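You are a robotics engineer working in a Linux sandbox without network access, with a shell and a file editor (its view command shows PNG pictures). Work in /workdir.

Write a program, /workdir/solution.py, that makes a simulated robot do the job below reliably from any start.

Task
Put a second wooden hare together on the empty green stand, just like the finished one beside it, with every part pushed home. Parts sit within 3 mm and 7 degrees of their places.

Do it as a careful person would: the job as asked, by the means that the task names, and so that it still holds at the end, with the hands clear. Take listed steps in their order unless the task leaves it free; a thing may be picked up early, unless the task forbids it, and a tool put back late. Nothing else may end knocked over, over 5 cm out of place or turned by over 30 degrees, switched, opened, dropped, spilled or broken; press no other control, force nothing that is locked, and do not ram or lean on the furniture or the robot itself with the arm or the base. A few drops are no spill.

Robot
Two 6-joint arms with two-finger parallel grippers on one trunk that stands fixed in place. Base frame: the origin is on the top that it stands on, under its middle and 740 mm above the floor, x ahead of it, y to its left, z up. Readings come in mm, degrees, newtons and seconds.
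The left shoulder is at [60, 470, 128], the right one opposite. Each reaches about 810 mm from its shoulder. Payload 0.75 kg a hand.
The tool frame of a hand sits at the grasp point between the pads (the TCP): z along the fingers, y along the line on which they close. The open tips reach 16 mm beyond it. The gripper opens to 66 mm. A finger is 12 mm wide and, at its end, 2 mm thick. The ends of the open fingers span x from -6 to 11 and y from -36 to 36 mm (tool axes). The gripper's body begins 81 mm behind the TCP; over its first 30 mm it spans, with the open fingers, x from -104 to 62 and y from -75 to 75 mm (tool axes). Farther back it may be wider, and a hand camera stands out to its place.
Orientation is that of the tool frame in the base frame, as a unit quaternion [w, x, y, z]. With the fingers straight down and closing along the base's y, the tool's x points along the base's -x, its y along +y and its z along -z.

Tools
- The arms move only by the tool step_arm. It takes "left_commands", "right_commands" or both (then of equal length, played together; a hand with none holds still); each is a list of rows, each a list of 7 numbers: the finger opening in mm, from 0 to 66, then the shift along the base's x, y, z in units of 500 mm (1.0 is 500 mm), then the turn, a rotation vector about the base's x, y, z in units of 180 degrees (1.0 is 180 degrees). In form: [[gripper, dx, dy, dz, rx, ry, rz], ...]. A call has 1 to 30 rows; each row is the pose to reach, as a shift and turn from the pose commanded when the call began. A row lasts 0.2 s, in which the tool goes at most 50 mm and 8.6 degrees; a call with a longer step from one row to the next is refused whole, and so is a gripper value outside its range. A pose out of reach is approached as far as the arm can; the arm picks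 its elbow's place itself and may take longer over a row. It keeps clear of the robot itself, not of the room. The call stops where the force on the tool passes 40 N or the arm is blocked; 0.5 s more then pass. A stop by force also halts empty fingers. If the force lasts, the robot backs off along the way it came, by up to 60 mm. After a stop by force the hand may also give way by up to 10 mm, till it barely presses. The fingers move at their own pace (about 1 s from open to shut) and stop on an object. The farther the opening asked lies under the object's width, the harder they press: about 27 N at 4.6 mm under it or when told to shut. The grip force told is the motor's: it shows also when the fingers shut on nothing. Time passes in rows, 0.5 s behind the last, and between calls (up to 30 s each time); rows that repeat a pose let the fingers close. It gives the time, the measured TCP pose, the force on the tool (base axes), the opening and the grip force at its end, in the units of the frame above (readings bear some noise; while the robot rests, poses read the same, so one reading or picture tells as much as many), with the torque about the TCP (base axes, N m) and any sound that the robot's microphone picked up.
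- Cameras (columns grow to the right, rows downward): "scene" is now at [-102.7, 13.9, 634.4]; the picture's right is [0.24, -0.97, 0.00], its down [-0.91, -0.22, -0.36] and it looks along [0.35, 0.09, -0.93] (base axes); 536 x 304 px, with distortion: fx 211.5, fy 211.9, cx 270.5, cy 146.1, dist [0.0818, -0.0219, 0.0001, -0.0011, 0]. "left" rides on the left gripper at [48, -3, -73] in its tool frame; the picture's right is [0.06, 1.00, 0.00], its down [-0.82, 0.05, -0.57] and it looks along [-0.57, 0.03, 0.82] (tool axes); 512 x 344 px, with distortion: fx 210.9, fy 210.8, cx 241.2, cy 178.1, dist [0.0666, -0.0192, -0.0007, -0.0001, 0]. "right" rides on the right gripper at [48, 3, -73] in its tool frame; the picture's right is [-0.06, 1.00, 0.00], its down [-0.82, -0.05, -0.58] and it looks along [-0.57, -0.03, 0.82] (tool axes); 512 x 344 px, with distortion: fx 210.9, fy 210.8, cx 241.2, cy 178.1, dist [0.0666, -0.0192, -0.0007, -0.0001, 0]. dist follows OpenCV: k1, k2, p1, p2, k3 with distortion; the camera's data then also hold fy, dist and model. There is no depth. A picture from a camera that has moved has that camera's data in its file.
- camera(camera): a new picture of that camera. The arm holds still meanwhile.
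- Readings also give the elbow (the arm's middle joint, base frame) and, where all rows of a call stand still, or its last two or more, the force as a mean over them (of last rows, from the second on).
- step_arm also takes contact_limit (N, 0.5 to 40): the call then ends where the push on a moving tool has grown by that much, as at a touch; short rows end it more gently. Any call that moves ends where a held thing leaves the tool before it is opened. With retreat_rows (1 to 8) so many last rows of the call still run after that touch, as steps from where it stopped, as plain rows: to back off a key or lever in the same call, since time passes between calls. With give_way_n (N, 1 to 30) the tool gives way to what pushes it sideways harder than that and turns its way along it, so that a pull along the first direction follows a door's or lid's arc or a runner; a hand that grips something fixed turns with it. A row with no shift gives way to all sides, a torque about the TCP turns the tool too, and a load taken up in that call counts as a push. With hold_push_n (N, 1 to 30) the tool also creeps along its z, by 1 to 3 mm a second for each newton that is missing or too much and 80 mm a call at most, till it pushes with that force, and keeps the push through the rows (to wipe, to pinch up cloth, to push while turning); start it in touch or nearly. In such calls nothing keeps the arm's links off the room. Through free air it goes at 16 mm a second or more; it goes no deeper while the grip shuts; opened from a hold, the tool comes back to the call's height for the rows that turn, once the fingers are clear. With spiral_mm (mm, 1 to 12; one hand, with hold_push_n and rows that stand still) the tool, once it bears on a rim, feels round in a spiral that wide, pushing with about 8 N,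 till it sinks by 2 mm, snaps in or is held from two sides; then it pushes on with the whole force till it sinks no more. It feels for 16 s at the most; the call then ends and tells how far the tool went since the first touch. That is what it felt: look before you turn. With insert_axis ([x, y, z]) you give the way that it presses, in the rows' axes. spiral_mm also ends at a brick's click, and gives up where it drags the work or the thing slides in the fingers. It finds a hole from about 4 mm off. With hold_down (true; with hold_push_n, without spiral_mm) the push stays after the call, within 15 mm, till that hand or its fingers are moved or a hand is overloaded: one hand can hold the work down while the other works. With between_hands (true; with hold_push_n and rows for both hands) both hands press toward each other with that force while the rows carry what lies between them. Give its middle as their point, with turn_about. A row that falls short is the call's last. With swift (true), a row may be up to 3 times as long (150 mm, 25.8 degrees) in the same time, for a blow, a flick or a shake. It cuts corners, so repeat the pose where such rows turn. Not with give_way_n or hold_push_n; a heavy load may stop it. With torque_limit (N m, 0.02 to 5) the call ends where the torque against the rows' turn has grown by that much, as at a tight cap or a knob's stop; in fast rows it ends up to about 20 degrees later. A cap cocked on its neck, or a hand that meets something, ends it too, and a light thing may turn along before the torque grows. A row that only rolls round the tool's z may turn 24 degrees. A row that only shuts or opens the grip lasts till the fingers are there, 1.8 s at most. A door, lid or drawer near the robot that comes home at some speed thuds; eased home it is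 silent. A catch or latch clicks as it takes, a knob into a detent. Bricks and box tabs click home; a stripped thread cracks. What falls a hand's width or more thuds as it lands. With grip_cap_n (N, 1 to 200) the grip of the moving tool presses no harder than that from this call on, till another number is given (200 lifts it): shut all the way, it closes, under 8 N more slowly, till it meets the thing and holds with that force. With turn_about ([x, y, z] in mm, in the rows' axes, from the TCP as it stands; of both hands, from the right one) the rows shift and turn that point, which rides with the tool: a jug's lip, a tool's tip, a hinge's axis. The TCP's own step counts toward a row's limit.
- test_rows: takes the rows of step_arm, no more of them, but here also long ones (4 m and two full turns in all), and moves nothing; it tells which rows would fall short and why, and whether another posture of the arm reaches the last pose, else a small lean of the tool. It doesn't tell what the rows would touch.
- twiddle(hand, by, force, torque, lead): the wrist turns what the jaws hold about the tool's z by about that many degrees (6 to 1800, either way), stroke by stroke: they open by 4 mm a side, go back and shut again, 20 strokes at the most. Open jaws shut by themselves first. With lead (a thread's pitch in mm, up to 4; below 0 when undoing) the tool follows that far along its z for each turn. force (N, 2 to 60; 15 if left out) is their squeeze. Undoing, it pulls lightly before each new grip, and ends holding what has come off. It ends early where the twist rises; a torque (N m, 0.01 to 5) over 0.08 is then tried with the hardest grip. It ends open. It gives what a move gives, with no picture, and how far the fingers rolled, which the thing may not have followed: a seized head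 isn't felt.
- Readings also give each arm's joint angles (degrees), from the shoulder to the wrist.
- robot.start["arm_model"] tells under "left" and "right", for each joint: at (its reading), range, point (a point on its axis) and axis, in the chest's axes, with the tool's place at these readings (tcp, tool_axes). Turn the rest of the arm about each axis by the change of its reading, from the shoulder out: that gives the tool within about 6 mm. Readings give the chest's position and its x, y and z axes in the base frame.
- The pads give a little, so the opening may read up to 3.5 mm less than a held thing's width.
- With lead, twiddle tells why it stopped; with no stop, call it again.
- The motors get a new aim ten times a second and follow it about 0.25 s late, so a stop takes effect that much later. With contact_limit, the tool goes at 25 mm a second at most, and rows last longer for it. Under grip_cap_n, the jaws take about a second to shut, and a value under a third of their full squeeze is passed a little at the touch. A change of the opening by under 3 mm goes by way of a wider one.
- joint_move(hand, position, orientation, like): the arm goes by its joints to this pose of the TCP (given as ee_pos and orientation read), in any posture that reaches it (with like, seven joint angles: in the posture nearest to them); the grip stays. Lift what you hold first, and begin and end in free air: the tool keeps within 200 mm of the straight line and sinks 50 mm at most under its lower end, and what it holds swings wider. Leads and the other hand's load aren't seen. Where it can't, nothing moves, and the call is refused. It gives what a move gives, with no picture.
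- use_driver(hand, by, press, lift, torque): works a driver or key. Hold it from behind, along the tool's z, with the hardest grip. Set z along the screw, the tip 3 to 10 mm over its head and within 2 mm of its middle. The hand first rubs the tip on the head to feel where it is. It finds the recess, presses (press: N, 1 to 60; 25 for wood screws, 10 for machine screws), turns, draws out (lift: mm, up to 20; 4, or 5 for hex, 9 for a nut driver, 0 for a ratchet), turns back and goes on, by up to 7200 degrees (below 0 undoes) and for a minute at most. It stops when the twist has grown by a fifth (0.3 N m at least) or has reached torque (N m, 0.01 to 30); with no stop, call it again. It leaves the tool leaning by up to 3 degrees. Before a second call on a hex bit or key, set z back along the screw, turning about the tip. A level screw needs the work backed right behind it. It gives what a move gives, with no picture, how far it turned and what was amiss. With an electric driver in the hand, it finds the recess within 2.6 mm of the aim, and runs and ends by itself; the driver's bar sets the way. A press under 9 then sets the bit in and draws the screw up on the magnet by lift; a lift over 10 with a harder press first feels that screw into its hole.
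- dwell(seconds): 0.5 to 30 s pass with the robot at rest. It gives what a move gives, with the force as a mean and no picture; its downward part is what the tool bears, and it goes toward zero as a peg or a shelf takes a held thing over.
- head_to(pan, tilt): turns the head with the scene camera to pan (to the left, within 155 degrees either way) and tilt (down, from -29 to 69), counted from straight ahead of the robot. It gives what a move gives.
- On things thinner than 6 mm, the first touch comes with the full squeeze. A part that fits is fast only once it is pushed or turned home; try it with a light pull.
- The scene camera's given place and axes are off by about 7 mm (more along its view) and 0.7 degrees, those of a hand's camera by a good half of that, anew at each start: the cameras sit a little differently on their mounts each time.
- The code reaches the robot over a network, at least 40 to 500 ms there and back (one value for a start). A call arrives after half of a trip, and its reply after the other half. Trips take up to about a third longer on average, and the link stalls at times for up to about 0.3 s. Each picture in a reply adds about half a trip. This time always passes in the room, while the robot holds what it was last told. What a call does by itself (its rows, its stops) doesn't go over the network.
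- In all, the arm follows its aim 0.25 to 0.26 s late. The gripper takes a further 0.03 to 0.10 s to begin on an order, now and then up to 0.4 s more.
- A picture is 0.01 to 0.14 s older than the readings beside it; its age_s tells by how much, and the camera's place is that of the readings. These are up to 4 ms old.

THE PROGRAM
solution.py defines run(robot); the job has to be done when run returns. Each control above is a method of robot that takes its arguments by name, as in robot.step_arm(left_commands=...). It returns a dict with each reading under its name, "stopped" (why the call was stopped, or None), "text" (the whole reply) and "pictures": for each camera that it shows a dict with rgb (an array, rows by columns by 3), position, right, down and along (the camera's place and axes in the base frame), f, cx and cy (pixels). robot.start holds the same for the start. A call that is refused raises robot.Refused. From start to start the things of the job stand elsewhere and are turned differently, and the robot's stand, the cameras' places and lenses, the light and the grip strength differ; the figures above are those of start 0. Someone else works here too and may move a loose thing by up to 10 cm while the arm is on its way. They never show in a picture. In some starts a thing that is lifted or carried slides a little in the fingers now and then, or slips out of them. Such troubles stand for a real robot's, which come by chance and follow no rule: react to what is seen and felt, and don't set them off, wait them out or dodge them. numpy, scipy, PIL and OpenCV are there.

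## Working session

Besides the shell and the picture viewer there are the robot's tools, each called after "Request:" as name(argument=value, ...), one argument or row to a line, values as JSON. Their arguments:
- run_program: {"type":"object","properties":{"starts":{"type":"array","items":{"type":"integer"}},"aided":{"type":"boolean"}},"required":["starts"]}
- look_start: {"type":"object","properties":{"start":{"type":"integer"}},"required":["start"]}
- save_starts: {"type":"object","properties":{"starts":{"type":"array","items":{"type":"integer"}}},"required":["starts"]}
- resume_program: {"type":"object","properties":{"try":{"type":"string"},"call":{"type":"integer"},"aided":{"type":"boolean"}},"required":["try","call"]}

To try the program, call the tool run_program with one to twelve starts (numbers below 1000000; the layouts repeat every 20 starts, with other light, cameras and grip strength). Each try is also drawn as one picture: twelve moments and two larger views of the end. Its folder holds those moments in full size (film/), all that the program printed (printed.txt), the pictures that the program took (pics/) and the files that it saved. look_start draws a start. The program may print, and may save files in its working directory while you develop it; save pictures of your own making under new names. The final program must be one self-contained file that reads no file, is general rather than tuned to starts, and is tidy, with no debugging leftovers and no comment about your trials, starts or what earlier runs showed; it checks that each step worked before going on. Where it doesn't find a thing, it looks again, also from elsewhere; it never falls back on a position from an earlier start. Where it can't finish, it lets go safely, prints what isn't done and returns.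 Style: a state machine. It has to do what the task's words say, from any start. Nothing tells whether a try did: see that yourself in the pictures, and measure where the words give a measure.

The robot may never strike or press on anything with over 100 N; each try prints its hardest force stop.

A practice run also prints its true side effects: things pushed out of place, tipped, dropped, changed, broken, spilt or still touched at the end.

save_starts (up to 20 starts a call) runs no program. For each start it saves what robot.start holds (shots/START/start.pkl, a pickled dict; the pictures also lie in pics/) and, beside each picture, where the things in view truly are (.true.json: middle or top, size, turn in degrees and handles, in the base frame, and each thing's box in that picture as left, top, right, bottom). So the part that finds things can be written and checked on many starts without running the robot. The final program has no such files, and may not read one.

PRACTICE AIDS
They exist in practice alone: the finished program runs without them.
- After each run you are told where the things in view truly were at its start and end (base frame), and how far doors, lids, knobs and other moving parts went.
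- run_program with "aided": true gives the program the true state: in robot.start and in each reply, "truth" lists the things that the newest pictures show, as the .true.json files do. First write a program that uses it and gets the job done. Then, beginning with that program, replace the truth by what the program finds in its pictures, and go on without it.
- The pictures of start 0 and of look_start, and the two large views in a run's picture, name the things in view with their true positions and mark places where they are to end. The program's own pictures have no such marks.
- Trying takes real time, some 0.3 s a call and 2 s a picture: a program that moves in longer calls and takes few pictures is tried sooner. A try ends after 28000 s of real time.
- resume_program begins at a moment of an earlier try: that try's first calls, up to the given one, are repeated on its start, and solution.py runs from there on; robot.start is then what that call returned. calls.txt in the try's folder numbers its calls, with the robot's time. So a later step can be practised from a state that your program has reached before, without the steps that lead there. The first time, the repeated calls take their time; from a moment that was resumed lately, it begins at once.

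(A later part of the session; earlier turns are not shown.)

```bash
cd /workdir; cat src/a_*.py src/b_*.py
```

```text
"""Puts the second wooden hare together on the empty green stand.

Lengths are in mm, angles in degrees, and poses are 4 x 4 matrices in the base frame.
"""
import copy
from collections import namedtuple
from functools import cached_property, lru_cache
from itertools import islice, product

import cv2
import numpy as np
from scipy.interpolate import CubicSpline
from scipy.linalg import block_diag
from scipy.ndimage import gaussian_filter1d, uniform_filter1d
from scipy.optimize import least_squares
from scipy.spatial import ConvexHull
from scipy.spatial.transform import Rotation
from scipy.special import softmax

# ---------------------------------------------------------------- geometry

X, Y, Z = np.eye(3)


def shift(x=0.0, y=0.0, z=0.0):
    pose = np.eye(4)
    pose[:3, 3] = x, y, z
    return pose


def turn(axis, degrees):
    pose = np.eye(4)
    pose[:3, :3] = cv2.Rodrigues(np.asarray(axis, float) * np.radians(degrees))[0]
    return pose


def frame(rotation, origin):
    pose = shift(*origin)
    pose[:3, :3] = rotation
    return pose


def inverse(pose):
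    return frame(pose[:3, :3].T, -pose[:3, :3].T @ pose[:3, 3])


def carry(pose, points):
    return np.asarray(points) @ pose[:3, :3].T + pose[:3, 3]


def rotation_vector(matrix):
    return Rotation.from_matrix(matrix[:3, :3]).as_rotvec(degrees=True)


def nudge(pose, step, pivot=(0, 0, 0)):
    """The pose shifted by step[:3] and turned by step[3:] about a point of its own."""
    rotation = turn(step[3:], 1)[:3, :3] @ pose[:3, :3]
    return frame(rotation, carry(pose, pivot) + step[:3] - rotation @ pivot)


def difference(pose, other, pivot=(0, 0, 0)):
    """The step that nudges other into pose."""
    return np.r_[carry(pose, pivot) - carry(other, pivot), rotation_vector(pose @ inverse(other))]


def norm(vectors):
    return np.linalg.norm(vectors, axis=-1)


def unit(vectors):
    return vectors / np.maximum(norm(vectors), 1e-9)[..., None]


def angle_between(a, b):
    return np.degrees(np.arccos(np.clip(unit(a) @ unit(b), -1, 1)))


def heading(pose):
    return np.degrees(np.arctan2(pose[1, 0], pose[0, 0]))


def levelled(pose):
    return shift(*pose[:2, 3]) @ turn(Z, heading(pose))
# ---------------------------------------------------------------- shapes

GREEN, RED, BROWN, WOOD, WHITE, BLUE, DARK, PINK, BLACK, GREY, OAK = range(11)
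Piece = namedtuple("Piece", "corners paint planes middle radius")
Mark = namedtuple("Mark", "corners paint normals piece")


class Shape:
    """A rigid thing: convex pieces, and marks (holes and patches of paint) drawn on them."""

    def __init__(self, pieces, marks=()):
        loops = [np.asarray(item[0], float) for item in (*pieces, *marks)]
        self.points = np.vstack(loops)
        ends = np.cumsum([0] + [len(loop) for loop in loops])
        spans = [np.arange(a, b) for a, b in zip(ends, ends[1:])]
        self.pieces = []
        for span, (_, paint) in zip(spans, pieces):
            points = self.points[span]
            planes = np.unique(ConvexHull(points).equations.round(4), axis=0)
            middle = (points.min(0) + points.max(0)) / 2
            self.pieces.append(Piece(span, paint, planes, middle, norm(points - middle).max()))
        self.marks = [Mark(span, paint, np.broadcast_to(normals, (len(span), 3)), piece)
                      for span, (_, paint, normals, piece) in zip(spans[len(pieces):], marks)]
        self.low, self.high = self.points.min(0), self.points.max(0)
        self.middle = (self.low + self.high) / 2
        self.radius = norm(self.points - self.middle).max()

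    @cached_property
    def skin(self):
        """Points about 4 mm apart along the edges of the pieces."""
        points = []
        for piece in self.pieces:
            corners = self.points[piece.corners]
            points.append(corners)
            sides = np.unique(np.sort(ConvexHull(corners).simplices[:, [0, 1, 1, 2, 2, 0]].reshape(-1, 2)), axis=0)
            points += [np.linspace(a, b, int(norm(b - a) / 4) + 2) for a, b in corners[sides] if norm(b - a) > 6]
        points = np.vstack(points)
        return points[np.unique((points / 3).round(), axis=0, return_index=True)[1]]

    def distance(self, points, horizon):
        """How near the points come (negative inside), if that is under horizon."""
        points = points[np.maximum(self.low - points, points - self.high).max(1) < horizon]
        for piece in self.pieces:
            near = points[norm(points - piece.middle) < piece.radius + max(horizon, 0)]
            if len(near):
                horizon = min(horizon, (near @ piece.planes[:, :3].T + piece.planes[:, 3]).max(1).min())
        return horizon


def joined(things):
    """One shape out of several, each at its pose."""
    pieces, marks = [], []
    for shape, pose in things:
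        points = carry(pose, shape.points)
        marks += [(points[m.corners], m.paint, m.normals @ pose[:3, :3].T, m.piece + len(pieces)) for m in shape.marks]
        pieces += [(points[piece.corners], piece.paint) for piece in shape.pieces]
    return Shape(pieces, marks)


def clearance(movers, obstacles, horizon=20.0):
    """The least gap between two lists of placed shapes, if that is under horizon."""
    for shape, pose in movers:
        for other, place in obstacles:
            between = inverse(place) @ pose
            middle = carry(between, shape.middle)
            if norm(middle - middle.clip(other.low, other.high)) < shape.radius + max(horizon, 0):
                horizon = other.distance(carry(between, shape.skin), horizon)
                horizon = shape.distance(carry(inverse(between), other.skin), horizon)
    return horizon


def rectangle(x, y, length, width=None):
    half = np.array([length, length if width is None else width]) / 2
    return np.array([[1, 1], [-1, 1], [-1, -1], [1, -1]]) * half + [x, y]


def rounded(x0, x1, y0, y1, radii, steps=5):
    arcs = []
    corners = [(x1, y1, 1, 1), (x0, y1, -1, 1), (x0, y0, -1, -1), (x1, y0, 1, -1)]
    for quarter, ((x, y, sx, sy), r) in enumerate(zip(corners, radii)):
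        a = (quarter + np.linspace(0, 1, steps + 1)) * np.pi / 2
        arcs.append(np.c_[x - sx * r + r * np.cos(a), y - sy * r + r * np.sin(a)])
    return np.vstack(arcs)


def circle(radius, steps=32):
    a = np.arange(steps) * 2 * np.pi / steps
    return np.c_[np.cos(a), np.sin(a)] * radius


def level(outline, z):
    return np.c_[outline, np.full(len(outline), z)]


def prism(outline, z0, z1):
    return np.vstack([level(outline, z0), level(outline, z1)])


def box(x0, x1, y0, y1, z0, z1):
    return prism(np.array([[x0, y0], [x1, y0], [x1, y1], [x0, y1]]), z0, z1)


def peg(length, width, root, tip, x=0.0, y=0.0):
    """A square peg with a chamfered tip."""
    shoulder = tip - 1.5 * np.sign(tip - root)
    return np.vstack([prism(rectangle(x, y, length, width), root, shoulder),
                      level(rectangle(x, y, length - 2, width - 2), tip)])


def turned(heights, radii, steps=32):
    return np.vstack([level(circle(r, steps), z) for z, r in zip(heights, radii)])


def barrel(heights, radii, rings=13, steps=32):
    """A turned piece with a smooth profile through these radii."""
    share = -np.cos(np.linspace(0.35, np.pi - 0.35, rings))
    z = np.interp(share, share[[0, -1]], [heights[0], heights[-1]])
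    return turned(z, np.sqrt(CubicSpline(heights, np.square(radii))(z)), steps)


def ball(middle, radius, steps=12):
    a = np.linspace(0.2, np.pi - 0.2, steps // 2 + 1)
    return turned(np.cos(a), np.sin(a), steps) * radius + middle
```

```bash
cd /workdir; cat src/c_*.py
```

```text
# ---------------------------------------------------------------- the things of the job
# A part's frame has x to the hare's front, y to its left and z up, as the part sits in the hare.

BOARD_TOP, STAND_TOP = 6.0, 22.0
Grasp = namedtuple("Grasp", "hand width cost")
Kind = namedtuple("Kind", "name shape seats way travel joint symmetries grasps")


def hole(x, y, z, length, width=None, facing=Z):
    return level(rectangle(x, y, length, width), z), DARK, facing, 0


def grasps(centre, across, width, depth, best_lean, leans, cost=0.0):
    """Grasps that close along a line and come from above, leaning about that line.

    The fingertips reach depth beyond the centre. A negative lean lowers the hand's camera.
    """
    result = []
    for closing in (across, -across):
        upright = frame(np.c_[np.cross(Z, closing), closing, -Z], centre)
        result += [Grasp(upright @ turn(Y, lean) @ shift(z=depth), width, cost + ((lean - best_lean) / 30) ** 2)
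                   for lean in leans]
    return result


def spins(count):
    return [turn(Z, 360 * k / count) for k in range(count)]


def make_stand():
    plate = prism(rounded(-48, 48, -60, 60, (30, 30, 24, 24)), BOARD_TOP, STAND_TOP)
    return Shape([(plate, GREEN), (peg(12, 12, STAND_TOP, 47, x=-10), WOOD)], [hole(20, 39, STAND_TOP, 8.5)])


def make_board():
    blocks = [box(-55, -35, 92, 176, 6, 19), box(32, 62, 145, 175, 6, 19),
              box(28, 66, 97, 119, 6, 19), box(-24, 14, -271, -249, 6, 19)]
    return Shape([(box(-95, 95, -330, 330, 0, BOARD_TOP), GREY)] + [(block, WOOD) for block in blocks])


def make_feet():
    toe = rounded(13.5, 46, 3.2, 21, (8.3, 0, 0, 8.3), 4)
    outlines = [rounded(-15, 13.5, -21, 21, (0, 7, 7, 0), 4), toe, toe * [1, -1]]
    shape = Shape([(prism(part, 0.2, 8.6), WHITE) for part in outlines],
                  [hole(0, 0, 9, 12.4), hole(0, 0, 0, 12.4, facing=-Z)])
    holds = [grasp for x, cost in ((2, 0), (12, 0.7), (24, 2), (34, 3))
             for z, extra in ((1.8, 0), (3.5, 0.7), (5, 2))
             for grasp in grasps((x, 0, z), Y, 42, 0, 0, range(-45, 46, 15), cost + extra)]
    return Kind("feet", shape, [shift(-10, 0, 22)], -Z, 25.0, np.zeros(3), spins(1), holds)


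def make_body():
    trunk = barrel(np.linspace(0, 64, 7), (16.3, 24.5, 26.1, 26, 24.5, 20.4, 10.3), 15, 40)
    trunk[:, 1] = trunk[:, 1].clip(-22, 22)
    belly = circle(1, 20) * [10.2, 12.2] + [0, 27]
    belly = np.c_[np.sqrt(26.3 ** 2 - belly[:, 0] ** 2), belly]
    sides = [(level(rectangle(0, 42, 8.6), 22 * side)[:, [0, 2, 1]], DARK, side * Y, 0) for side in (1, -1)]
    shape = Shape([(trunk, BROWN), (peg(9.7, 9.7, 64, 84), WOOD), (ball((-27.2, 0, 15.8), 8, 16), WHITE)],
                  [hole(0, 0, 0, 12.4, facing=-Z), (belly, WHITE, unit(belly * [1, 1, 0]), 0), *sides])
    holds = grasps((0, 0, 36), Y, 44, 8, -15, range(-60, 61, 15))
    for angle in range(-60, 61, 15):
        holds += grasps((0, 0, 33), turn(Z, angle)[:3, 0], 52, 6, 0, range(-60, 61, 15), 6)
    return Kind("body", shape, [shift(-10, 0, 31)], -Z, 16.0, np.zeros(3), spins(1), holds)


def make_collar():
    wing = np.array([[x, y, side * z] for x in (14.2, 21.4) for y, z in ((0, 1.3), (13.1, 3.9)) for side in (1, -1)])
    shape = Shape([(prism(circle(15), -3.7, 3.7), RED), (wing, RED), (wing * [1, -1, 1], RED)],
                  [hole(0, 0, 4, 10.2), hole(0, 0, -4, 10.2, facing=-Z)])
    holds = [grasp for angle in (0, -15, 15) for z, extra in ((-2.3, 0), (-1, 0.7), (0.5, 2))
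             for grasp in grasps((0, 0, z), turn(Z, angle)[:3, 1], 30, 0, 0, range(-45, 46, 15), extra + abs(angle) / 8)]
    holds += [grasp for z, extra in ((-2.3, 3), (-1, 4)) for grasp in grasps((3, 0, z), X, 36, 0, 0, range(-45, 46, 15), extra)]
    return Kind("collar", shape, [shift(-10, 0, 99)], -Z, 20.0, -4 * Z, [np.eye(4), turn(X, 180)], holds)


def make_head():
    pieces = [(barrel(np.linspace(0, 34, 5), (13, 21, 22.9, 21.6, 16.1), 11, 40), BROWN), (ball((22.8, 0, 14.9), 2.6), PINK)]
    for side in (1, -1):
        pieces += [(ball((20.7, 3.8 * side, 10.3), np.array([2.9, 5.4, 3.6])), WHITE),
                   (ball((20.4, 8.8 * side, 21.8), np.array([1.9, 1.9, 2.4])), DARK)]
    shape = Shape(pieces, [hole(0, 0, 0, 10.2, facing=-Z), hole(0, 9.5, 34, 6.2, 8.2), hole(0, -9.5, 34, 6.2, 8.2)])
    holds = [grasp for angle in range(-45, 46, 15)
             for grasp in grasps((0, 0, 18), turn(Z, angle)[:3, 1], 46, 8, -15, range(-60, 61, 15), abs(angle) / 45)]
    return Kind("head", shape, [shift(-10, 0, 103)], -Z, 12.0, np.zeros(3), spins(1), holds)


def make_ear():
    def leaf(profile):
        return np.array(profile + [(-y, z) for y, z in profile[::-1]])

    blade = leaf([(5.9, 0), (8, 24.5), (7.6, 32), (2.6, 50), (0.8, 52)])
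    inside = leaf([(2.1, 8), (4.5, 27), (3.9, 33), (0.9, 45)])
    shape = Shape([(prism(blade, -2.8, 2.8)[:, [2, 0, 1]], BROWN), (peg(5.8, 7.8, 0, -11), WOOD)],
                  [(level(inside, 3)[:, [2, 0, 1]], PINK, X, 0)])
    holds = grasps((0, 0, 28), X, 6, 8, -15, range(-60, 61, 15)) + grasps((0, 0, 28), Y, 16, 8, -15, range(-60, 61, 15), 1)
    return Kind("ear", shape, [shift(-10, -9.5, 137), shift(-10, 9.5, 137)], -Z, 11.0, -11 * Z, spins(1), holds)


def make_arm():
    a = np.linspace(0, np.pi, 9)
    plate = np.vstack([np.c_[8.6 * np.cos(a), 2 + 7 * np.sin(a)], [[-8, -28], [-5.2, -31], [5.2, -31], [8, -28]]])
    shape = Shape([(prism(plate, 0, 8.8)[:, [0, 2, 1]], BROWN), (peg(8.4, 8.4, 0, -12.4)[:, [0, 2, 1]], WOOD)])
    holds = []
    for grasp in grasps((0, 6, -7), X, 17.5, 0, 0, range(-75, 76, 15)):
        outward = np.degrees(np.arcsin(-grasp.hand[1, 2]))
        holds.append(grasp._replace(cost=((outward - 30) / 30) ** 2 + (grasp.hand[1, 0] < 0)))
    holds += grasps((0, 4.4, -14), Y, 9, 4, 0, range(-75, 76, 15), 6)
    seats = [shift(-10, 22, 73), shift(-10, -22, 73) @ turn(Z, 180)]
    return Kind("arm", shape, seats, -Y, 12.4, -12.4 * Y, spins(1), holds)


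def make_egg():
    shell = barrel(33.5 * np.array([0, 0.1, 0.3, 0.5, 0.7, 0.9, 1]), (4.5, 10, 12.8, 13.1, 11.5, 7.3, 1), 15, 28)
    shape = Shape([(shell, BLUE), (peg(8.2, 8.2, 0, -10), WOOD)])
    holds = [grasp for angle in range(0, 180, 15)
             for grasp in grasps((0, 0, 15), turn(Z, angle)[:3, 1], 26, 7, -30, range(-60, 61, 15))]
    return Kind("egg", shape, [shift(20, 39, 22)], -Z, 10.0, -10 * Z, spins(4), holds)


STAND, BOARD = make_stand(), make_board()
FEET, EGG, BODY, ARM, COLLAR, HEAD, EAR = KINDS = (
    make_feet(), make_egg(), make_body(), make_arm(), make_collar(), make_head(), make_ear())
FINISHED_HARE = joined([(STAND, np.eye(4))] + [(kind.shape, seat) for kind in KINDS for seat in kind.seats])

# ---------------------------------------------------------------- the robot's own shapes
# The hand frame has the tool's axes, and its origin midway between the fingertips.

WRIST = Shape([(piece, BLACK) for piece in (
    box(-33, 20, -76, 76, -118, -94), box(20, 58, -24, 24, -128, -80),
    box(-107, -33, -32, 32, -158, -108), box(-50, 35, -40, 40, -250, -118))])
FOREARM_SHAPE = Shape([(prism(circle(48, 8), -20, 330)[:, [2, 0, 1]], BLACK)])
TRUNK = Shape([(piece, BLACK) for piece in (
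    prism(circle(48, 16), 0, 46), prism(circle(34, 12), 46, 108),
    np.vstack([level(circle(24, 8), 108), level(circle(24, 8) - [130, 0], 600)]))])
ARM_BASE = Shape([(prism(circle(115, 12), 0, 30), BLACK), (prism(circle(70, 12), 30, 190), BLACK)])


@lru_cache(256)
def fingers(opening):
    """The tapered ends of both fingers, and their roots."""
    def section(side, z, x0, x1, inner, outer):
        return [[x, side * (opening / 2 + y), z] for x in (x0, x1) for y in (inner, outer)]

    ends, roots = [], []
    for side in (1, -1):
        waist = section(side, -45, -21.2, 14, 4.2, 21.3)
        ends.append((section(side, 0, -5, 5, 0, 1.7) + waist, BLACK))
        roots.append((waist + section(side, -58, -33, 25, 5, 31) + section(side, -95, -33, 25, 6, 32), BLACK))
    return Shape(ends), Shape(roots)


def hand_shapes(hand, opening):
    return [(shape, hand) for shape in (*fingers(round(opening, 1)), WRIST)]
```

```bash
cd /workdir; cat src/d_*.py
```

```text
# ---------------------------------------------------------------- vision

Outline = namedtuple("Outline", "points pixels normals inner outer ends")
Fit = namedtuple("Fit", "pose score information count")
BOARD_TINT = np.array([0.08, 0.12])
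# One row for each paint: weights of the colour terms in Picture.paints.
PAINT_WEIGHTS = np.array([
    [-1.62, -7.02, 4.43, -0.17, -1.13, -1.42, 1.05, -3.27, 0.49, 0.46, 0.55],
    [-3.99, 2.05, -1.35, 2.30, 1.84, 1.65, -1.98, 0.04, 0.78, 0.30, -0.56],
    [-2.47, 6.04, -1.21, -0.06, -2.22, 4.76, -1.52, 3.25, -1.63, -0.23, -0.31],
    [-3.32, 2.33, 4.37, -0.13, -1.24, -2.06, 1.93, -0.56, 1.78, 0.16, -0.09],
    [2.10, 1.72, 2.12, 2.95, -0.90, -0.96, -4.15, -1.02, -4.39, -0.64, -0.16],
    [5.06, -6.92, -7.22, -0.53, 1.13, 2.35, 1.90, 0.36, -0.28, -1.13, -0.20],
    [2.38, -3.96, -3.54, 0.51, 2.84, -0.25, 2.19, -0.23, 0.91, -0.31, -1.51],
    [-1.91, 6.93, -4.07, 0.18, -0.66, -0.23, -0.85, 0.90, -2.16, -0.62, 0.52],
    [4.36, -2.75, -4.67, -6.27, 0.67, -0.43, 3.33, 0.81, 2.79, 1.45, 2.41],
    [1.70, -4.78, 7.25, 0.83, 1.86, -0.51, -2.57, -0.43, 0.49, -0.09, -0.12],
    [-2.29, 6.36, 3.90, 0.39, -2.20, -2.91, 0.66, 0.16, 1.23, 0.65, -0.52]], np.float32)


class Picture:
    """A camera picture with its lens, its pose and the things that ride in front of it."""

    def __init__(self, data, tint=BOARD_TINT):
        self.image = data["rgb"].astype(np.float32)
        self.size = np.array(self.image.shape[1::-1])
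        self.focus = np.array([data["f"], data.get("fy", data["f"])])
        self.centre = np.array([data["cx"], data["cy"]])
        self.lens = data.get("dist", np.zeros(5))
        axes = Rotation.from_matrix(np.c_[data["right"], data["down"], data["along"]])
        self.pose = frame(axes.as_matrix(), data["position"])
        self.arm, self.riders = None, []
        self.balance(tint)

    def colours(self):
        """Red against green, green against blue, and brightness, all as logarithms."""
        red, green, blue = np.log(cv2.GaussianBlur(self.image, (0, 0), 0.6) + 8).transpose(2, 0, 1)
        return red - green, green - blue, (red + green + blue) / 3

    def balance(self, tint):
        """Works out how likely each paint is at each pixel, given the tint that the grey board has."""
        a, b, light = self.colours()
        cast = np.float32(tint - BOARD_TINT)
        a, b, c, local = (a - cast[0]) * 4, (b - cast[1]) * 4, (light - 4.4) * 1.5, light - cv2.blur(light, (55, 55))
        terms = np.array([np.ones_like(a), a, b, c, a * a, a * b, b * b, a * c, b * c, c * c, local * 3])
        self.paints = softmax(np.tensordot(PAINT_WEIGHTS, terms, 1), axis=0)

    def project(self, points):
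        """Pixels of points given in the camera's frame."""
        k1, k2, p1, p2, k3 = self.lens
        x, y = points[..., 0] / points[..., 2], points[..., 1] / points[..., 2]
        r = np.minimum(x * x + y * y, 2.6)
        gain = 1 + r * (k1 + r * (k2 + r * k3))
        u = x * gain + 2 * p1 * x * y + p2 * (r + 2 * x * x)
        v = y * gain + p1 * (r + 2 * y * y) + 2 * p2 * x * y
        return np.stack([u, v], -1) * self.focus + self.centre

    def pixels(self, points):
        local = carry(inverse(self.pose), points)
        local[..., 2] = np.maximum(local[..., 2], 5)
        return self.project(local)

    def rays(self, pixels):
        pixels = np.asarray(pixels, float)
        rays = np.concatenate([(pixels - self.centre) / self.focus, np.ones_like(pixels[..., :1])], -1)
        for _ in range(6):
            rays[..., :2] -= (self.project(rays) - pixels) / self.focus
        return rays @ self.pose[:3, :3].T

    def on_level(self, pixels, z):
        rays, eye = self.rays(pixels), self.pose[:3, 3]
        return eye + rays * (z - eye[2]) / np.minimum(rays[..., 2:], -1e-3)

    def holds(self, pixels, margin=3):
        return ((pixels > margin) & (pixels < self.size - 1 - margin)).all(-1)


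def sample(image, pixels):
    pixels = pixels.astype(np.float32)
    return cv2.remap(image, pixels[..., 0], pixels[..., 1], cv2.INTER_CUBIC, borderMode=cv2.BORDER_REPLICATE)


def entry(piece, eye, targets):
    """Where the rays from eye enter a convex piece: 1 is at the target, inf is a miss."""
    result = np.full(len(targets), np.inf)
    rays = targets - eye
    near = norm(np.cross(unit(rays), piece.middle - eye)) < piece.radius
    if near.any():
        slope = rays[near] @ piece.planes[:, :3].T
        where = -(piece.planes[:, :3] @ eye + piece.planes[:, 3]) / np.where(slope == 0, 1e-9, slope)
        first = np.where(slope < 0, where, -np.inf).max(1)
        last = np.where(slope >= 0, where, np.inf).min(1)
        result[near] = np.where((first < last) & (last > 0), first, np.inf)
    return result


def walk(corners, local, pixels, usable, spacing):
    """Even samples round a loop: its two corners, the blend of them and the outward normal."""
    following = np.roll(corners, -1)
    a, b = pixels[corners], pixels[following]
    lengths = norm(b - a) + 1e-9
    marks = np.r_[0, np.cumsum(lengths)]
    count = int(min(marks[-1] / spacing, 400)) + 1
    along = (np.arange(count) + 0.5) * marks[-1] / count
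    side = np.searchsorted(marks, along) - 1
    share = (along - marks[side]) / lengths[side]
    first, second = corners[side], following[side]
    blend = share * local[first, 2] / (share * local[first, 2] + (1 - share) * local[second, 2])
    winding = np.sign(np.sum(a[:, 0] * b[:, 1] - a[:, 1] * b[:, 0]))
    normals = (b - a)[side, ::-1] * [winding, -winding] / lengths[side, None]
    return np.c_[first, second, blend, normals][usable[first] & usable[second] & (marks[-1] > 6)]


def outline(picture, shape, pose, others=(), spacing=2.0):
    """Samples on those edges of the shape that the picture should show."""
    to_camera = inverse(picture.pose) @ pose
    eye = inverse(to_camera)[:3, 3]
    local = carry(to_camera, shape.points)
    usable = local[:, 2] > 8
    local[:, 2] = np.maximum(local[:, 2], 8)
    pixels = picture.project(local)
    flat = (local[:, :2] / local[:, 2:]).astype(np.float32)
    loops = []
    for index, piece in enumerate(shape.pieces):
        hull = cv2.convexHull(flat[piece.corners], returnPoints=False)[:, 0]
        loops.append((piece.corners[hull], index, piece.paint, -1))
    for mark in shape.marks:
        facing = np.sum(unit(eye - shape.points[mark.corners]) * mark.normals, 1) > 0.25
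        usable[mark.corners] &= facing
        if facing.any():
            loops.append((mark.corners, mark.piece, mark.paint, shape.pieces[mark.piece].paint))
    rows = [walk(loop[0], local, pixels, usable, spacing) for loop in loops]
    owner, inner, outer = np.repeat([loop[1:] for loop in loops], [len(r) for r in rows], 0).T
    rows = np.vstack(rows)
    ends, blend, normals = rows[:, :2].astype(int), rows[:, 2:3], rows[:, 3:]
    points = shape.points[ends[:, 0]] * (1 - blend) + shape.points[ends[:, 1]] * blend
    local = carry(to_camera, points)
    pixels = picture.project(local)
    keep = picture.holds(pixels) & (norm(local[:, :2]) < 1.5 * local[:, 2])

    beside = carry(picture.pose, local + level(normals, 0) * local[:, 2:] * 0.8 / picture.focus[0])
    limit = 1 - 1.5 / norm(local)
    behind = np.where(outer >= 0, -np.inf, np.inf)
    for number, (thing, place) in enumerate([(shape, pose), *others, *picture.riders]):
        if number and thing is shape and place is pose:
            continue
        back = inverse(place)
        eye, targets = carry(back, picture.pose[:3, 3]), carry(back, beside)
        if not np.any(norm(np.cross(unit(targets - eye), thing.middle - eye)) < thing.radius):
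            continue
        for index, piece in enumerate(thing.pieces):
            depth = entry(piece, eye, targets)
            if number == 0:
                depth[owner == index] = np.inf
            keep &= depth > limit
            nearer = depth < behind
            behind[nearer], outer[nearer] = depth[nearer], piece.paint
    keep &= outer != inner
    return Outline(points[keep], pixels[keep], normals[keep], inner[keep], outer[keep], rows[keep, :3])


def find_edges(picture, edges, reach):
    """How far outside each sample the picture's edge lies, and how convincing it is."""
    steps = np.arange(-reach - 3, reach + 3.01, 0.5)
    across = edges.pixels[:, None] + steps[:, None] * edges.normals[:, None]
    tangents = edges.normals[:, None, ::-1] * [1, -1]
    colours = sum(sample(picture.image, across + k * tangents) for k in (-0.8, 0, 0.8)) / 3
    slope = 2 * norm(gaussian_filter1d(colours, 1.2, axis=1, order=1))
    contrast = slope / (gaussian_filter1d(colours.mean(2), 2, axis=1) + 25)
    inside = np.zeros(slope.shape)
    for paints, weight in ((edges.inner, 1.0), (edges.outer, -0.7)):
        for paint in np.unique(paints[paints >= 0]):
            inside[paints == paint] += weight * sample(picture.paints[paint], across[paints == paint])
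    inside = uniform_filter1d(inside, 4, axis=1)
    quality = np.zeros(slope.shape)
    quality[:, 4:-4] = np.clip(0.2 + inside[:, :-8] - inside[:, 8:], 0.02, 1)
    quality[:, 1:-1] *= (slope[:, 1:-1] > slope[:, :-2]) & (slope[:, 1:-1] >= slope[:, 2:])
    quality *= contrast / (contrast + 0.08) * (np.abs(steps) <= reach)
    best = np.argmax(quality * np.exp(-0.5 * (steps / reach) ** 2), 1).clip(1, len(steps) - 2)
    before, peak, after = (slope[np.arange(len(best)), best + k] for k in (-1, 0, 1))
    fine = np.clip((before - after) / np.minimum(before - 2 * peak + after, -1e-6), -2, 2)
    return steps[best] + fine / 4, quality[np.arange(len(best)), best]


def leverage(picture, edges, pose, pivot):
    """Pixels by which each edge sample moves outward for each component of a nudge."""
    points = carry(pose, edges.points)
    local = carry(inverse(picture.pose), points)
    normals = edges.normals * picture.focus
    pull = np.c_[normals, -np.sum(normals * local[:, :2], 1) / local[:, 2]] / local[:, 2:]
    pull = pull @ picture.pose[:3, :3].T
    return np.c_[pull, np.radians(np.cross(points - carry(pose, pivot), pull))]


def stiffness(spread, axes=np.eye(4)):
    """Information matrix of a pose known to within spread, along and about the given axes."""
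    basis = np.kron(np.eye(2), axes[:3, :3])
    return basis @ np.diag(np.array(spread, float) ** -2) @ basis.T


def doubt(picture, reference):
    """Information matrix of a picture's pose against that of another: nearby postures agree best."""
    same_arm = picture.arm is not None and picture.arm is reference.arm
    spread = min(1.8, 0.05 + 0.015 * np.abs(picture.joints - reference.joints).sum()) if same_arm else 1.8
    return stiffness(spread * np.array([1, 1, 1, 0.2, 0.2, 0.2]))


def fit_together(pictures, guesses, others=(), reaches=(6, 4, 2.5, 1.5)):
    """Draws the edges of some shapes onto those of the pictures.

    A guess is a shape, a pose and a prior that holds it near that pose. The last picture is taken to be
    where it says; the others may be a little off.
    """
    shapes, expected, priors = zip(*guesses)
    count, pivot = len(shapes), carry(expected[0], shapes[0].middle)
    prior = block_diag(*priors, *(doubt(picture, pictures[-1]) for picture in pictures[:-1]))
    state, poses = np.zeros((count + len(pictures), 6)), list(expected)
    for reach in reaches:
        rows = []
        for slot, picture in enumerate(pictures, count):
            error = nudge(np.eye(4), state[slot], pivot)
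            placed = [(shape, error @ pose) for shape, pose in zip(shapes, poses)]
            for index, (shape, pose) in enumerate(placed):
                edges = outline(picture, shape, pose, [*placed, *others])
                lever = np.zeros((len(edges.points), *state.shape))
                if len(lever):
                    lever[:, index] = leverage(picture, edges, pose, shape.middle)
                    lever[:, slot] = leverage(picture, edges, pose, carry(inverse(pose), pivot))
                    rows.append(np.c_[lever[:, :-1].reshape(len(lever), -1), *find_edges(picture, edges, reach),
                                      np.full(len(lever), index)])
        if sum(map(len, rows)) < 12:
            return [Fit(pose, 0.0, np.zeros((6, 6)), 0) for pose in expected]
        rows = np.vstack(rows)
        lever, (offsets, quality, owner) = rows[:, :-3], rows[:, -3:].T
        step, scale = np.zeros(len(prior)), max(0.35, reach / 4)
        for power in (1, 1, 2, 2, 2):
            weights = quality / (1 + ((offsets - lever @ step) / scale) ** 2) ** power / (2 * scale) ** 2
            information = lever.T @ (lever * weights[:, None])
            step = np.linalg.solve(information + prior, lever.T @ (weights * offsets) - prior @ state[:-1].ravel())
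        state[:-1] += step.reshape(-1, 6)
        poses = [nudge(pose, change, shape.middle) for pose, change, shape in zip(expected, state, shapes)]
    merit = quality * np.exp(-0.5 * ((offsets - lever @ step) / 0.7) ** 2)
    counts = np.bincount(owner.astype(int), minlength=count)
    return [Fit(poses[k], merit[owner == k].sum() / max(counts[k], 1), information[6 * k:, 6 * k:][:6, :6], counts[k])
            for k in range(count)]


def fit(pictures, shape, pose, prior, others=(), reaches=(6, 4, 2.5, 1.5)):
    return fit_together(pictures, [(shape, pose, prior)], others, reaches)[0]


def best_fit(pictures, shape, poses, prior, others=(), reaches=(6, 4, 2.5, 1.5, 1.5)):
    return max((fit(pictures, shape, pose, prior, others, reaches) for pose in poses), key=evidence)


def evidence(found):
    """Edges that were found count for a fit, and edges that are missing against it."""
    return found.count * (found.score - 0.25)


def grid(reach, step):
    """Level offsets within reach."""
    steps = np.arange(-(reach // step), reach // step + 1) * step
    offsets = level(np.stack(np.meshgrid(steps, steps), -1).reshape(-1, 2), 0)
    return offsets[norm(offsets) <= reach]


def slide(pictures, shape, pose, offsets, others=(), band=2.0):
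    """Shifts a pose to where the paints change across its outline as they should. Returns merit and pose."""
    middle = carry(pose, shape.middle)
    merit = np.zeros(len(offsets))
    for picture in pictures:
        edges = outline(picture, shape, pose, others, 3.0)
        moves = picture.pixels(middle + offsets) - picture.pixels(middle)
        depth = max(1.2, band * picture.focus[0] / norm(middle - picture.pose[:3, 3]))
        for side in (1, -1):
            where = edges.pixels - side * depth * edges.normals + moves[:, None]
            u, v = where.round().clip(0, picture.size - 1).astype(int).transpose(2, 0, 1)
            merit += side * picture.paints[edges.inner, v, u].sum(1)
        merit -= 0.25 * len(edges.inner)
    return merit.max(), shift(*offsets[merit.argmax()]) @ pose


def board_tint(pictures, board):
    """The tint with which a camera shows the grey board."""
    spots = carry(board, grid(330, 15) * [0.25, 1, 0] + [0, 0, BOARD_TOP])
    tints = []
    for picture in pictures:
        pixels = picture.pixels(spots)
        u, v = pixels[picture.holds(pixels)].astype(int).T
        a, b, light = (colour[v, u] for colour in picture.colours())
        tints.append(np.c_[a, b][(light > 4.4) & (np.abs(a - BOARD_TINT[0]) < 0.2)])
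    tints = np.vstack(tints)
    return np.median(tints, 0) if len(tints) > 50 else BOARD_TINT
```

```bash
cd /workdir; cat src/e_*.py
```

```text
# ---------------------------------------------------------------- arms

UPPER_ARM, FOREARM, HAND = np.array([59.55, 0, 300]), 300.0, 199.7
JOINT_RANGE = np.array([[-175, 175], [-104, 70], [2, 178], [-175, 175], [12, 126], [-175, 175]], float)
DOWN = turn(Y, 180)
TOOL_TO_HAND = shift(2.9, 0, 16.5)
MAX_OPENING = 66.0


class Blocked(Exception):
    """A move did not get where it was meant to."""


class Arm:
    """One arm: its kinematics, its calibration, and moves that make up for the play of its joints."""

    def __init__(self, robot, side):
        self.robot, self.side = robot, side
        self.sign = 1.0 if side == "right" else -1.0
        self.shoulder = np.add(robot.start["chest position"], robot.start["arm_model"][side]["point"][1])
        self.offsets = np.zeros(6)
        self.lag = np.zeros(6)
        self.grip = MAX_OPENING
        self.read(robot.start)
        self.nominal_mount = inverse(self.tool(self.joints)) @ Picture(robot.start["pictures"][side]).pose
        self.mount = self.nominal_mount
        self.camera_to_hand = inverse(self.mount) @ TOOL_TO_HAND
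        self.rest = self.joints_for(shift(330, -430 * self.sign, 270) @ DOWN)
        self.load = None

    def read(self, reply):
        w, x, y, z = reply[self.side + "_orientation"]
        tool = frame(Rotation.from_quat([x, y, z, w]).as_matrix(), reply[self.side + "_ee_pos"])
        told = np.delete(reply[self.side + "_joint angles"], 2)
        joints = self.solve(tool)
        self.joints = joints if np.all(np.abs(joints - told) < 2) else told
        self.opening = reply[self.side + "_gripper_width"]
        self.force = np.array(reply.get(self.side + "_mean force", reply[self.side + "_force"]))
        self.reply = reply

    def links(self, joints):
        """Elbow, wrist and tool frame at these joint angles."""
        waist = shift(*self.shoulder) @ turn(Z, self.sign * joints[0])
        elbow = waist @ turn(Y, joints[1]) @ shift(*UPPER_ARM) @ turn(Y, joints[2] - 90)
        wrist = elbow @ shift(FOREARM) @ turn(X, self.sign * joints[3]) @ turn(Y, joints[4])
        return elbow, wrist, wrist @ turn(X, self.sign * joints[5]) @ shift(HAND) @ turn(Y, 90)

    def tool(self, joints):
        return self.links(joints)[2]

    def solve(self, tool):
        """Joint angles for a tool frame; nan where it is out of reach."""
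        wrist = tool[:3, 3] - HAND * tool[:3, 2] - self.shoulder
        upper = norm(UPPER_ARM)
        cosine = (wrist @ wrist - upper ** 2 - FOREARM ** 2) / (2 * upper * FOREARM)
        if abs(cosine) > 1:
            return np.full(6, np.nan)
        bend = np.arccos(cosine)
        lean = np.arctan2(norm(wrist[:2]), wrist[2]) - np.arctan2(FOREARM * np.sin(bend), upper + FOREARM * cosine)
        crank = np.arctan2(UPPER_ARM[0], UPPER_ARM[2])
        waist, shoulder, elbow = np.degrees([np.arctan2(wrist[1], wrist[0]), lean - crank, bend + crank])
        m = (turn(Z, waist) @ turn(Y, shoulder + elbow - 90)).T[:3, :3] @ (tool @ turn(Y, -90))[:3, :3]
        roll, pitch, spin = np.degrees([np.arctan2(m[1, 0], -m[2, 0]), np.arccos(np.clip(m[0, 0], -1, 1)),
                                        np.arctan2(m[0, 1], m[0, 2])])
        return np.array([self.sign * waist, shoulder, elbow, self.sign * roll, pitch, self.sign * spin])

    def camera_at(self, joints):
        return self.tool(joints + self.offsets) @ self.mount

    def hand_at(self, joints):
        return self.camera_at(joints) @ self.camera_to_hand

    @property
    def hand(self):
        return self.hand_at(self.joints)

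    def joints_for(self, hand):
        return self.solve(hand @ inverse(self.mount @ self.camera_to_hand)) - self.offsets

    def slack(self, joints):
        """Degrees to the nearest joint limit; negative where the posture is out of reach."""
        if np.isnan(joints).any():
            return -1.0
        stretched = joints[2] - 25
        return min(np.min(joints - JOINT_RANGE[:, 0]), np.min(JOINT_RANGE[:, 1] - joints), stretched)

    def play(self):
        """By how much each joint trails its command; the shoulder's grows with its load."""
        elbow, wrist, _ = self.links(self.joints)
        reach = norm(wrist[:2, 3] - self.shoulder[:2])
        return np.array([0.12, np.clip(0.0016 * reach, 0.3, 0.85), 0.45, 0.2, 0.22, 0.15])

    def call(self, rows, **options):
        rows = [[float(self.grip), *map(float, np.r_[row[:3] / 500, row[3:] / 180])] for row in rows]
        try:
            reply = self.robot.step_arm(**{self.side + "_commands": rows}, **options)
        except self.robot.Refused as refusal:
            raise Blocked(str(refusal)) from refusal
        self.read(reply)
        return reply

    def follow(self, path, pace=45.0, rest=0, pressing=False, **options):
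        """Runs through a list of joint angles. Returns why it stopped, or None."""
        play, last, lag, aims = self.play(), self.joints, self.lag, []
        for joints in path:
            lag = np.where(np.abs(joints - last) > 0.03, np.sign(joints - last) * play, lag)
            aims.append(joints + lag)
            last = joints
        rows, last = [], self.joints + self.lag
        for aim in aims:
            count = 1
            while True:
                poses = [self.tool(last + (aim - last) * k / count) for k in range(count + 1)]
                steps = np.array([difference(b, a) for a, b in zip(poses, poses[1:])])
                excess = max(norm(steps[:, :3]).max() / pace, norm(steps[:, 3:]).max() / 8.2)
                if excess <= 1:
                    break
                count = max(count + 1, int(count * excess))
            rows += poses[1:]
            last = aim
        origin = self.tool(self.joints + self.lag)
        while rows:
            now, rows = rows[:21], rows[21:]
            reply = self.call([difference(row, origin) for row in now + now[-1:] * (0 if rows else rest)], **options)
            if reply["stopped"]:
                self.lag = np.zeros(6)
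                return reply["stopped"]
            origin = now[-1]
        self.lag = last - self.joints if pressing else np.clip(last - self.joints, -play, play)
        return None

    def line(self, hand, step=8.0):
        """Joint angles along the straight line from here to a pose of the hand."""
        start = self.hand
        change = difference(hand, start)
        count = int(max(norm(change[:3]) / step, norm(change[3:]) / 6)) + 1
        path = [self.joints_for(nudge(start, change * (k + 1) / count)) for k in range(count)]
        if np.isnan(path).any():
            raise Blocked("out of reach")
        return path

    def glide(self, hand, step=8.0, **options):
        return self.follow(self.line(hand, step), **options)

    def settle(self, hand, point=(0, 0, 0), spread=(0.6, 0.6, 0.6, 0.7, 0.7, 0.7), axes=np.eye(4), tries=8):
        """Corrects the joints till a point of the hand is within spread of where it should be.

        A joint cannot make very small steps, so as few are moved as will do. Returns the error left,
        in units of spread.
        """
        weight = np.linalg.cholesky(stiffness(spread, axes)).T
        for attempt in range(tries + 1):
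            here = self.hand
            error = weight @ difference(hand, here, point)
            if np.abs(error).max() < 1 or attempt == tries:
                return np.abs(error).max()
            effect = weight @ np.array([difference(self.hand_at(self.joints + 0.1 * e), here, point) / 0.1
                                        for e in np.eye(6)]).T
            options = []
            for choice in range(1, 64):
                moved = np.array([choice >> k & 1 for k in range(6)], bool)
                columns, step = effect[:, moved], np.zeros(6)
                step[moved] = np.linalg.solve(columns.T @ columns + 0.01 * np.eye(moved.sum()), columns.T @ error)
                options.append((np.sum((error - effect @ step) ** 2) + np.sum((0.1 * columns) ** 2), choice, step))
            if self.follow([self.joints + min(options)[2]]):
                raise Blocked("stopped while settling")

    def set_grip(self, opening, **options):
        self.grip = float(np.clip(opening, 0, MAX_OPENING))
        return self.call([np.zeros(6)], **options)

    def shapes(self, joints=None, opening=None):
        """The hand, the forearm and what the hand holds, as they would be at these joint angles."""
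        joints = self.joints if joints is None else joints
        elbow, _, tool = self.links(joints + self.offsets)
        hand = tool @ self.mount @ self.camera_to_hand
        held = [(self.load.kind.shape, hand @ self.load.in_hand)] if self.load else []
        return hand_shapes(hand, self.opening if opening is None else opening) + [(FOREARM_SHAPE, elbow)] + held

    def look(self):
        picture = Picture(self.robot.camera(camera=self.side)["pictures"][self.side])
        picture.arm, picture.joints, picture.opening = self, self.joints, self.opening
        return self.place(picture)

    def place(self, picture):
        """Gives one of this arm's pictures its pose according to the calibration."""
        picture.pose = self.camera_at(picture.joints)
        picture.riders = hand_shapes(picture.pose @ self.camera_to_hand, picture.opening)[:2]
        return picture

    def viewpoint(self, target, azimuth, elevation, distance):
        """The pose of the hand whose camera looks at a point, just clear of the fingers."""
        hand = turn(Z, azimuth) @ turn(Y, elevation - 63) @ DOWN
        eye = target - distance * (turn(Z, azimuth) @ turn(Y, elevation))[:3, 0]
        return shift(*(eye - (hand @ inverse(self.camera_to_hand))[:3, 3])) @ hand

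    def find_fingers(self, pictures):
        """Measures how the camera sits on the hand, from the open fingers in its pictures."""
        view = copy.copy(pictures[0])
        view.pose, view.riders = np.eye(4), []
        view.image = np.mean([picture.image for picture in pictures], 0)
        view.paints = np.mean([picture.paints for picture in pictures], 0)
        ends, roots = fingers(round(view.opening, 1))
        pose = inverse(self.nominal_mount) @ TOOL_TO_HAND
        pose = fit([view], ends, pose, stiffness((4, 4, 4, 0.3, 0.3, 0.3)), [(roots, pose)], (25, 18, 12, 8, 5, 3, 2, 2)).pose
        self.camera_to_hand = pose
        self.mount = TOOL_TO_HAND @ inverse(pose)


def calibrate(arms, sightings, stand):
    """Finds joint offsets and camera mounts under which all sightings show the stand in one place.

    A sighting is an arm, its joint angles, the stand's pose in its camera, and a weighting matrix.
    """
    seats = [TOOL_TO_HAND @ inverse(arm.camera_to_hand) for arm in arms]
    spread = np.r_[np.tile([1, 1, 1, 2.5, 1.5, 2, 1.5, 1.5, 1.5, 0.4, 0.4, 0.4], len(arms)), 10, 10, 3]

    def misfit(values):
        for arm, seat, own in zip(arms, seats, values[:-3].reshape(-1, 12)):
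            arm.offsets, arm.mount = own[:6], nudge(seat, own[6:], inverse(seat)[:3, 3])
        pose = nudge(stand, np.r_[values[-3:-1], 0, 0, 0, values[-1]])
        errors = [weight @ difference(arm.camera_at(joints) @ seen, pose, STAND.middle)
                  for arm, joints, seen, weight in sightings]
        return np.concatenate([*errors, values / spread])

    values = least_squares(misfit, np.zeros(len(spread)), loss="soft_l1", xtol=1e-4).x
    misfit(values)
    return nudge(stand, np.r_[values[-3:-1], 0, 0, 0, values[-1]])
```

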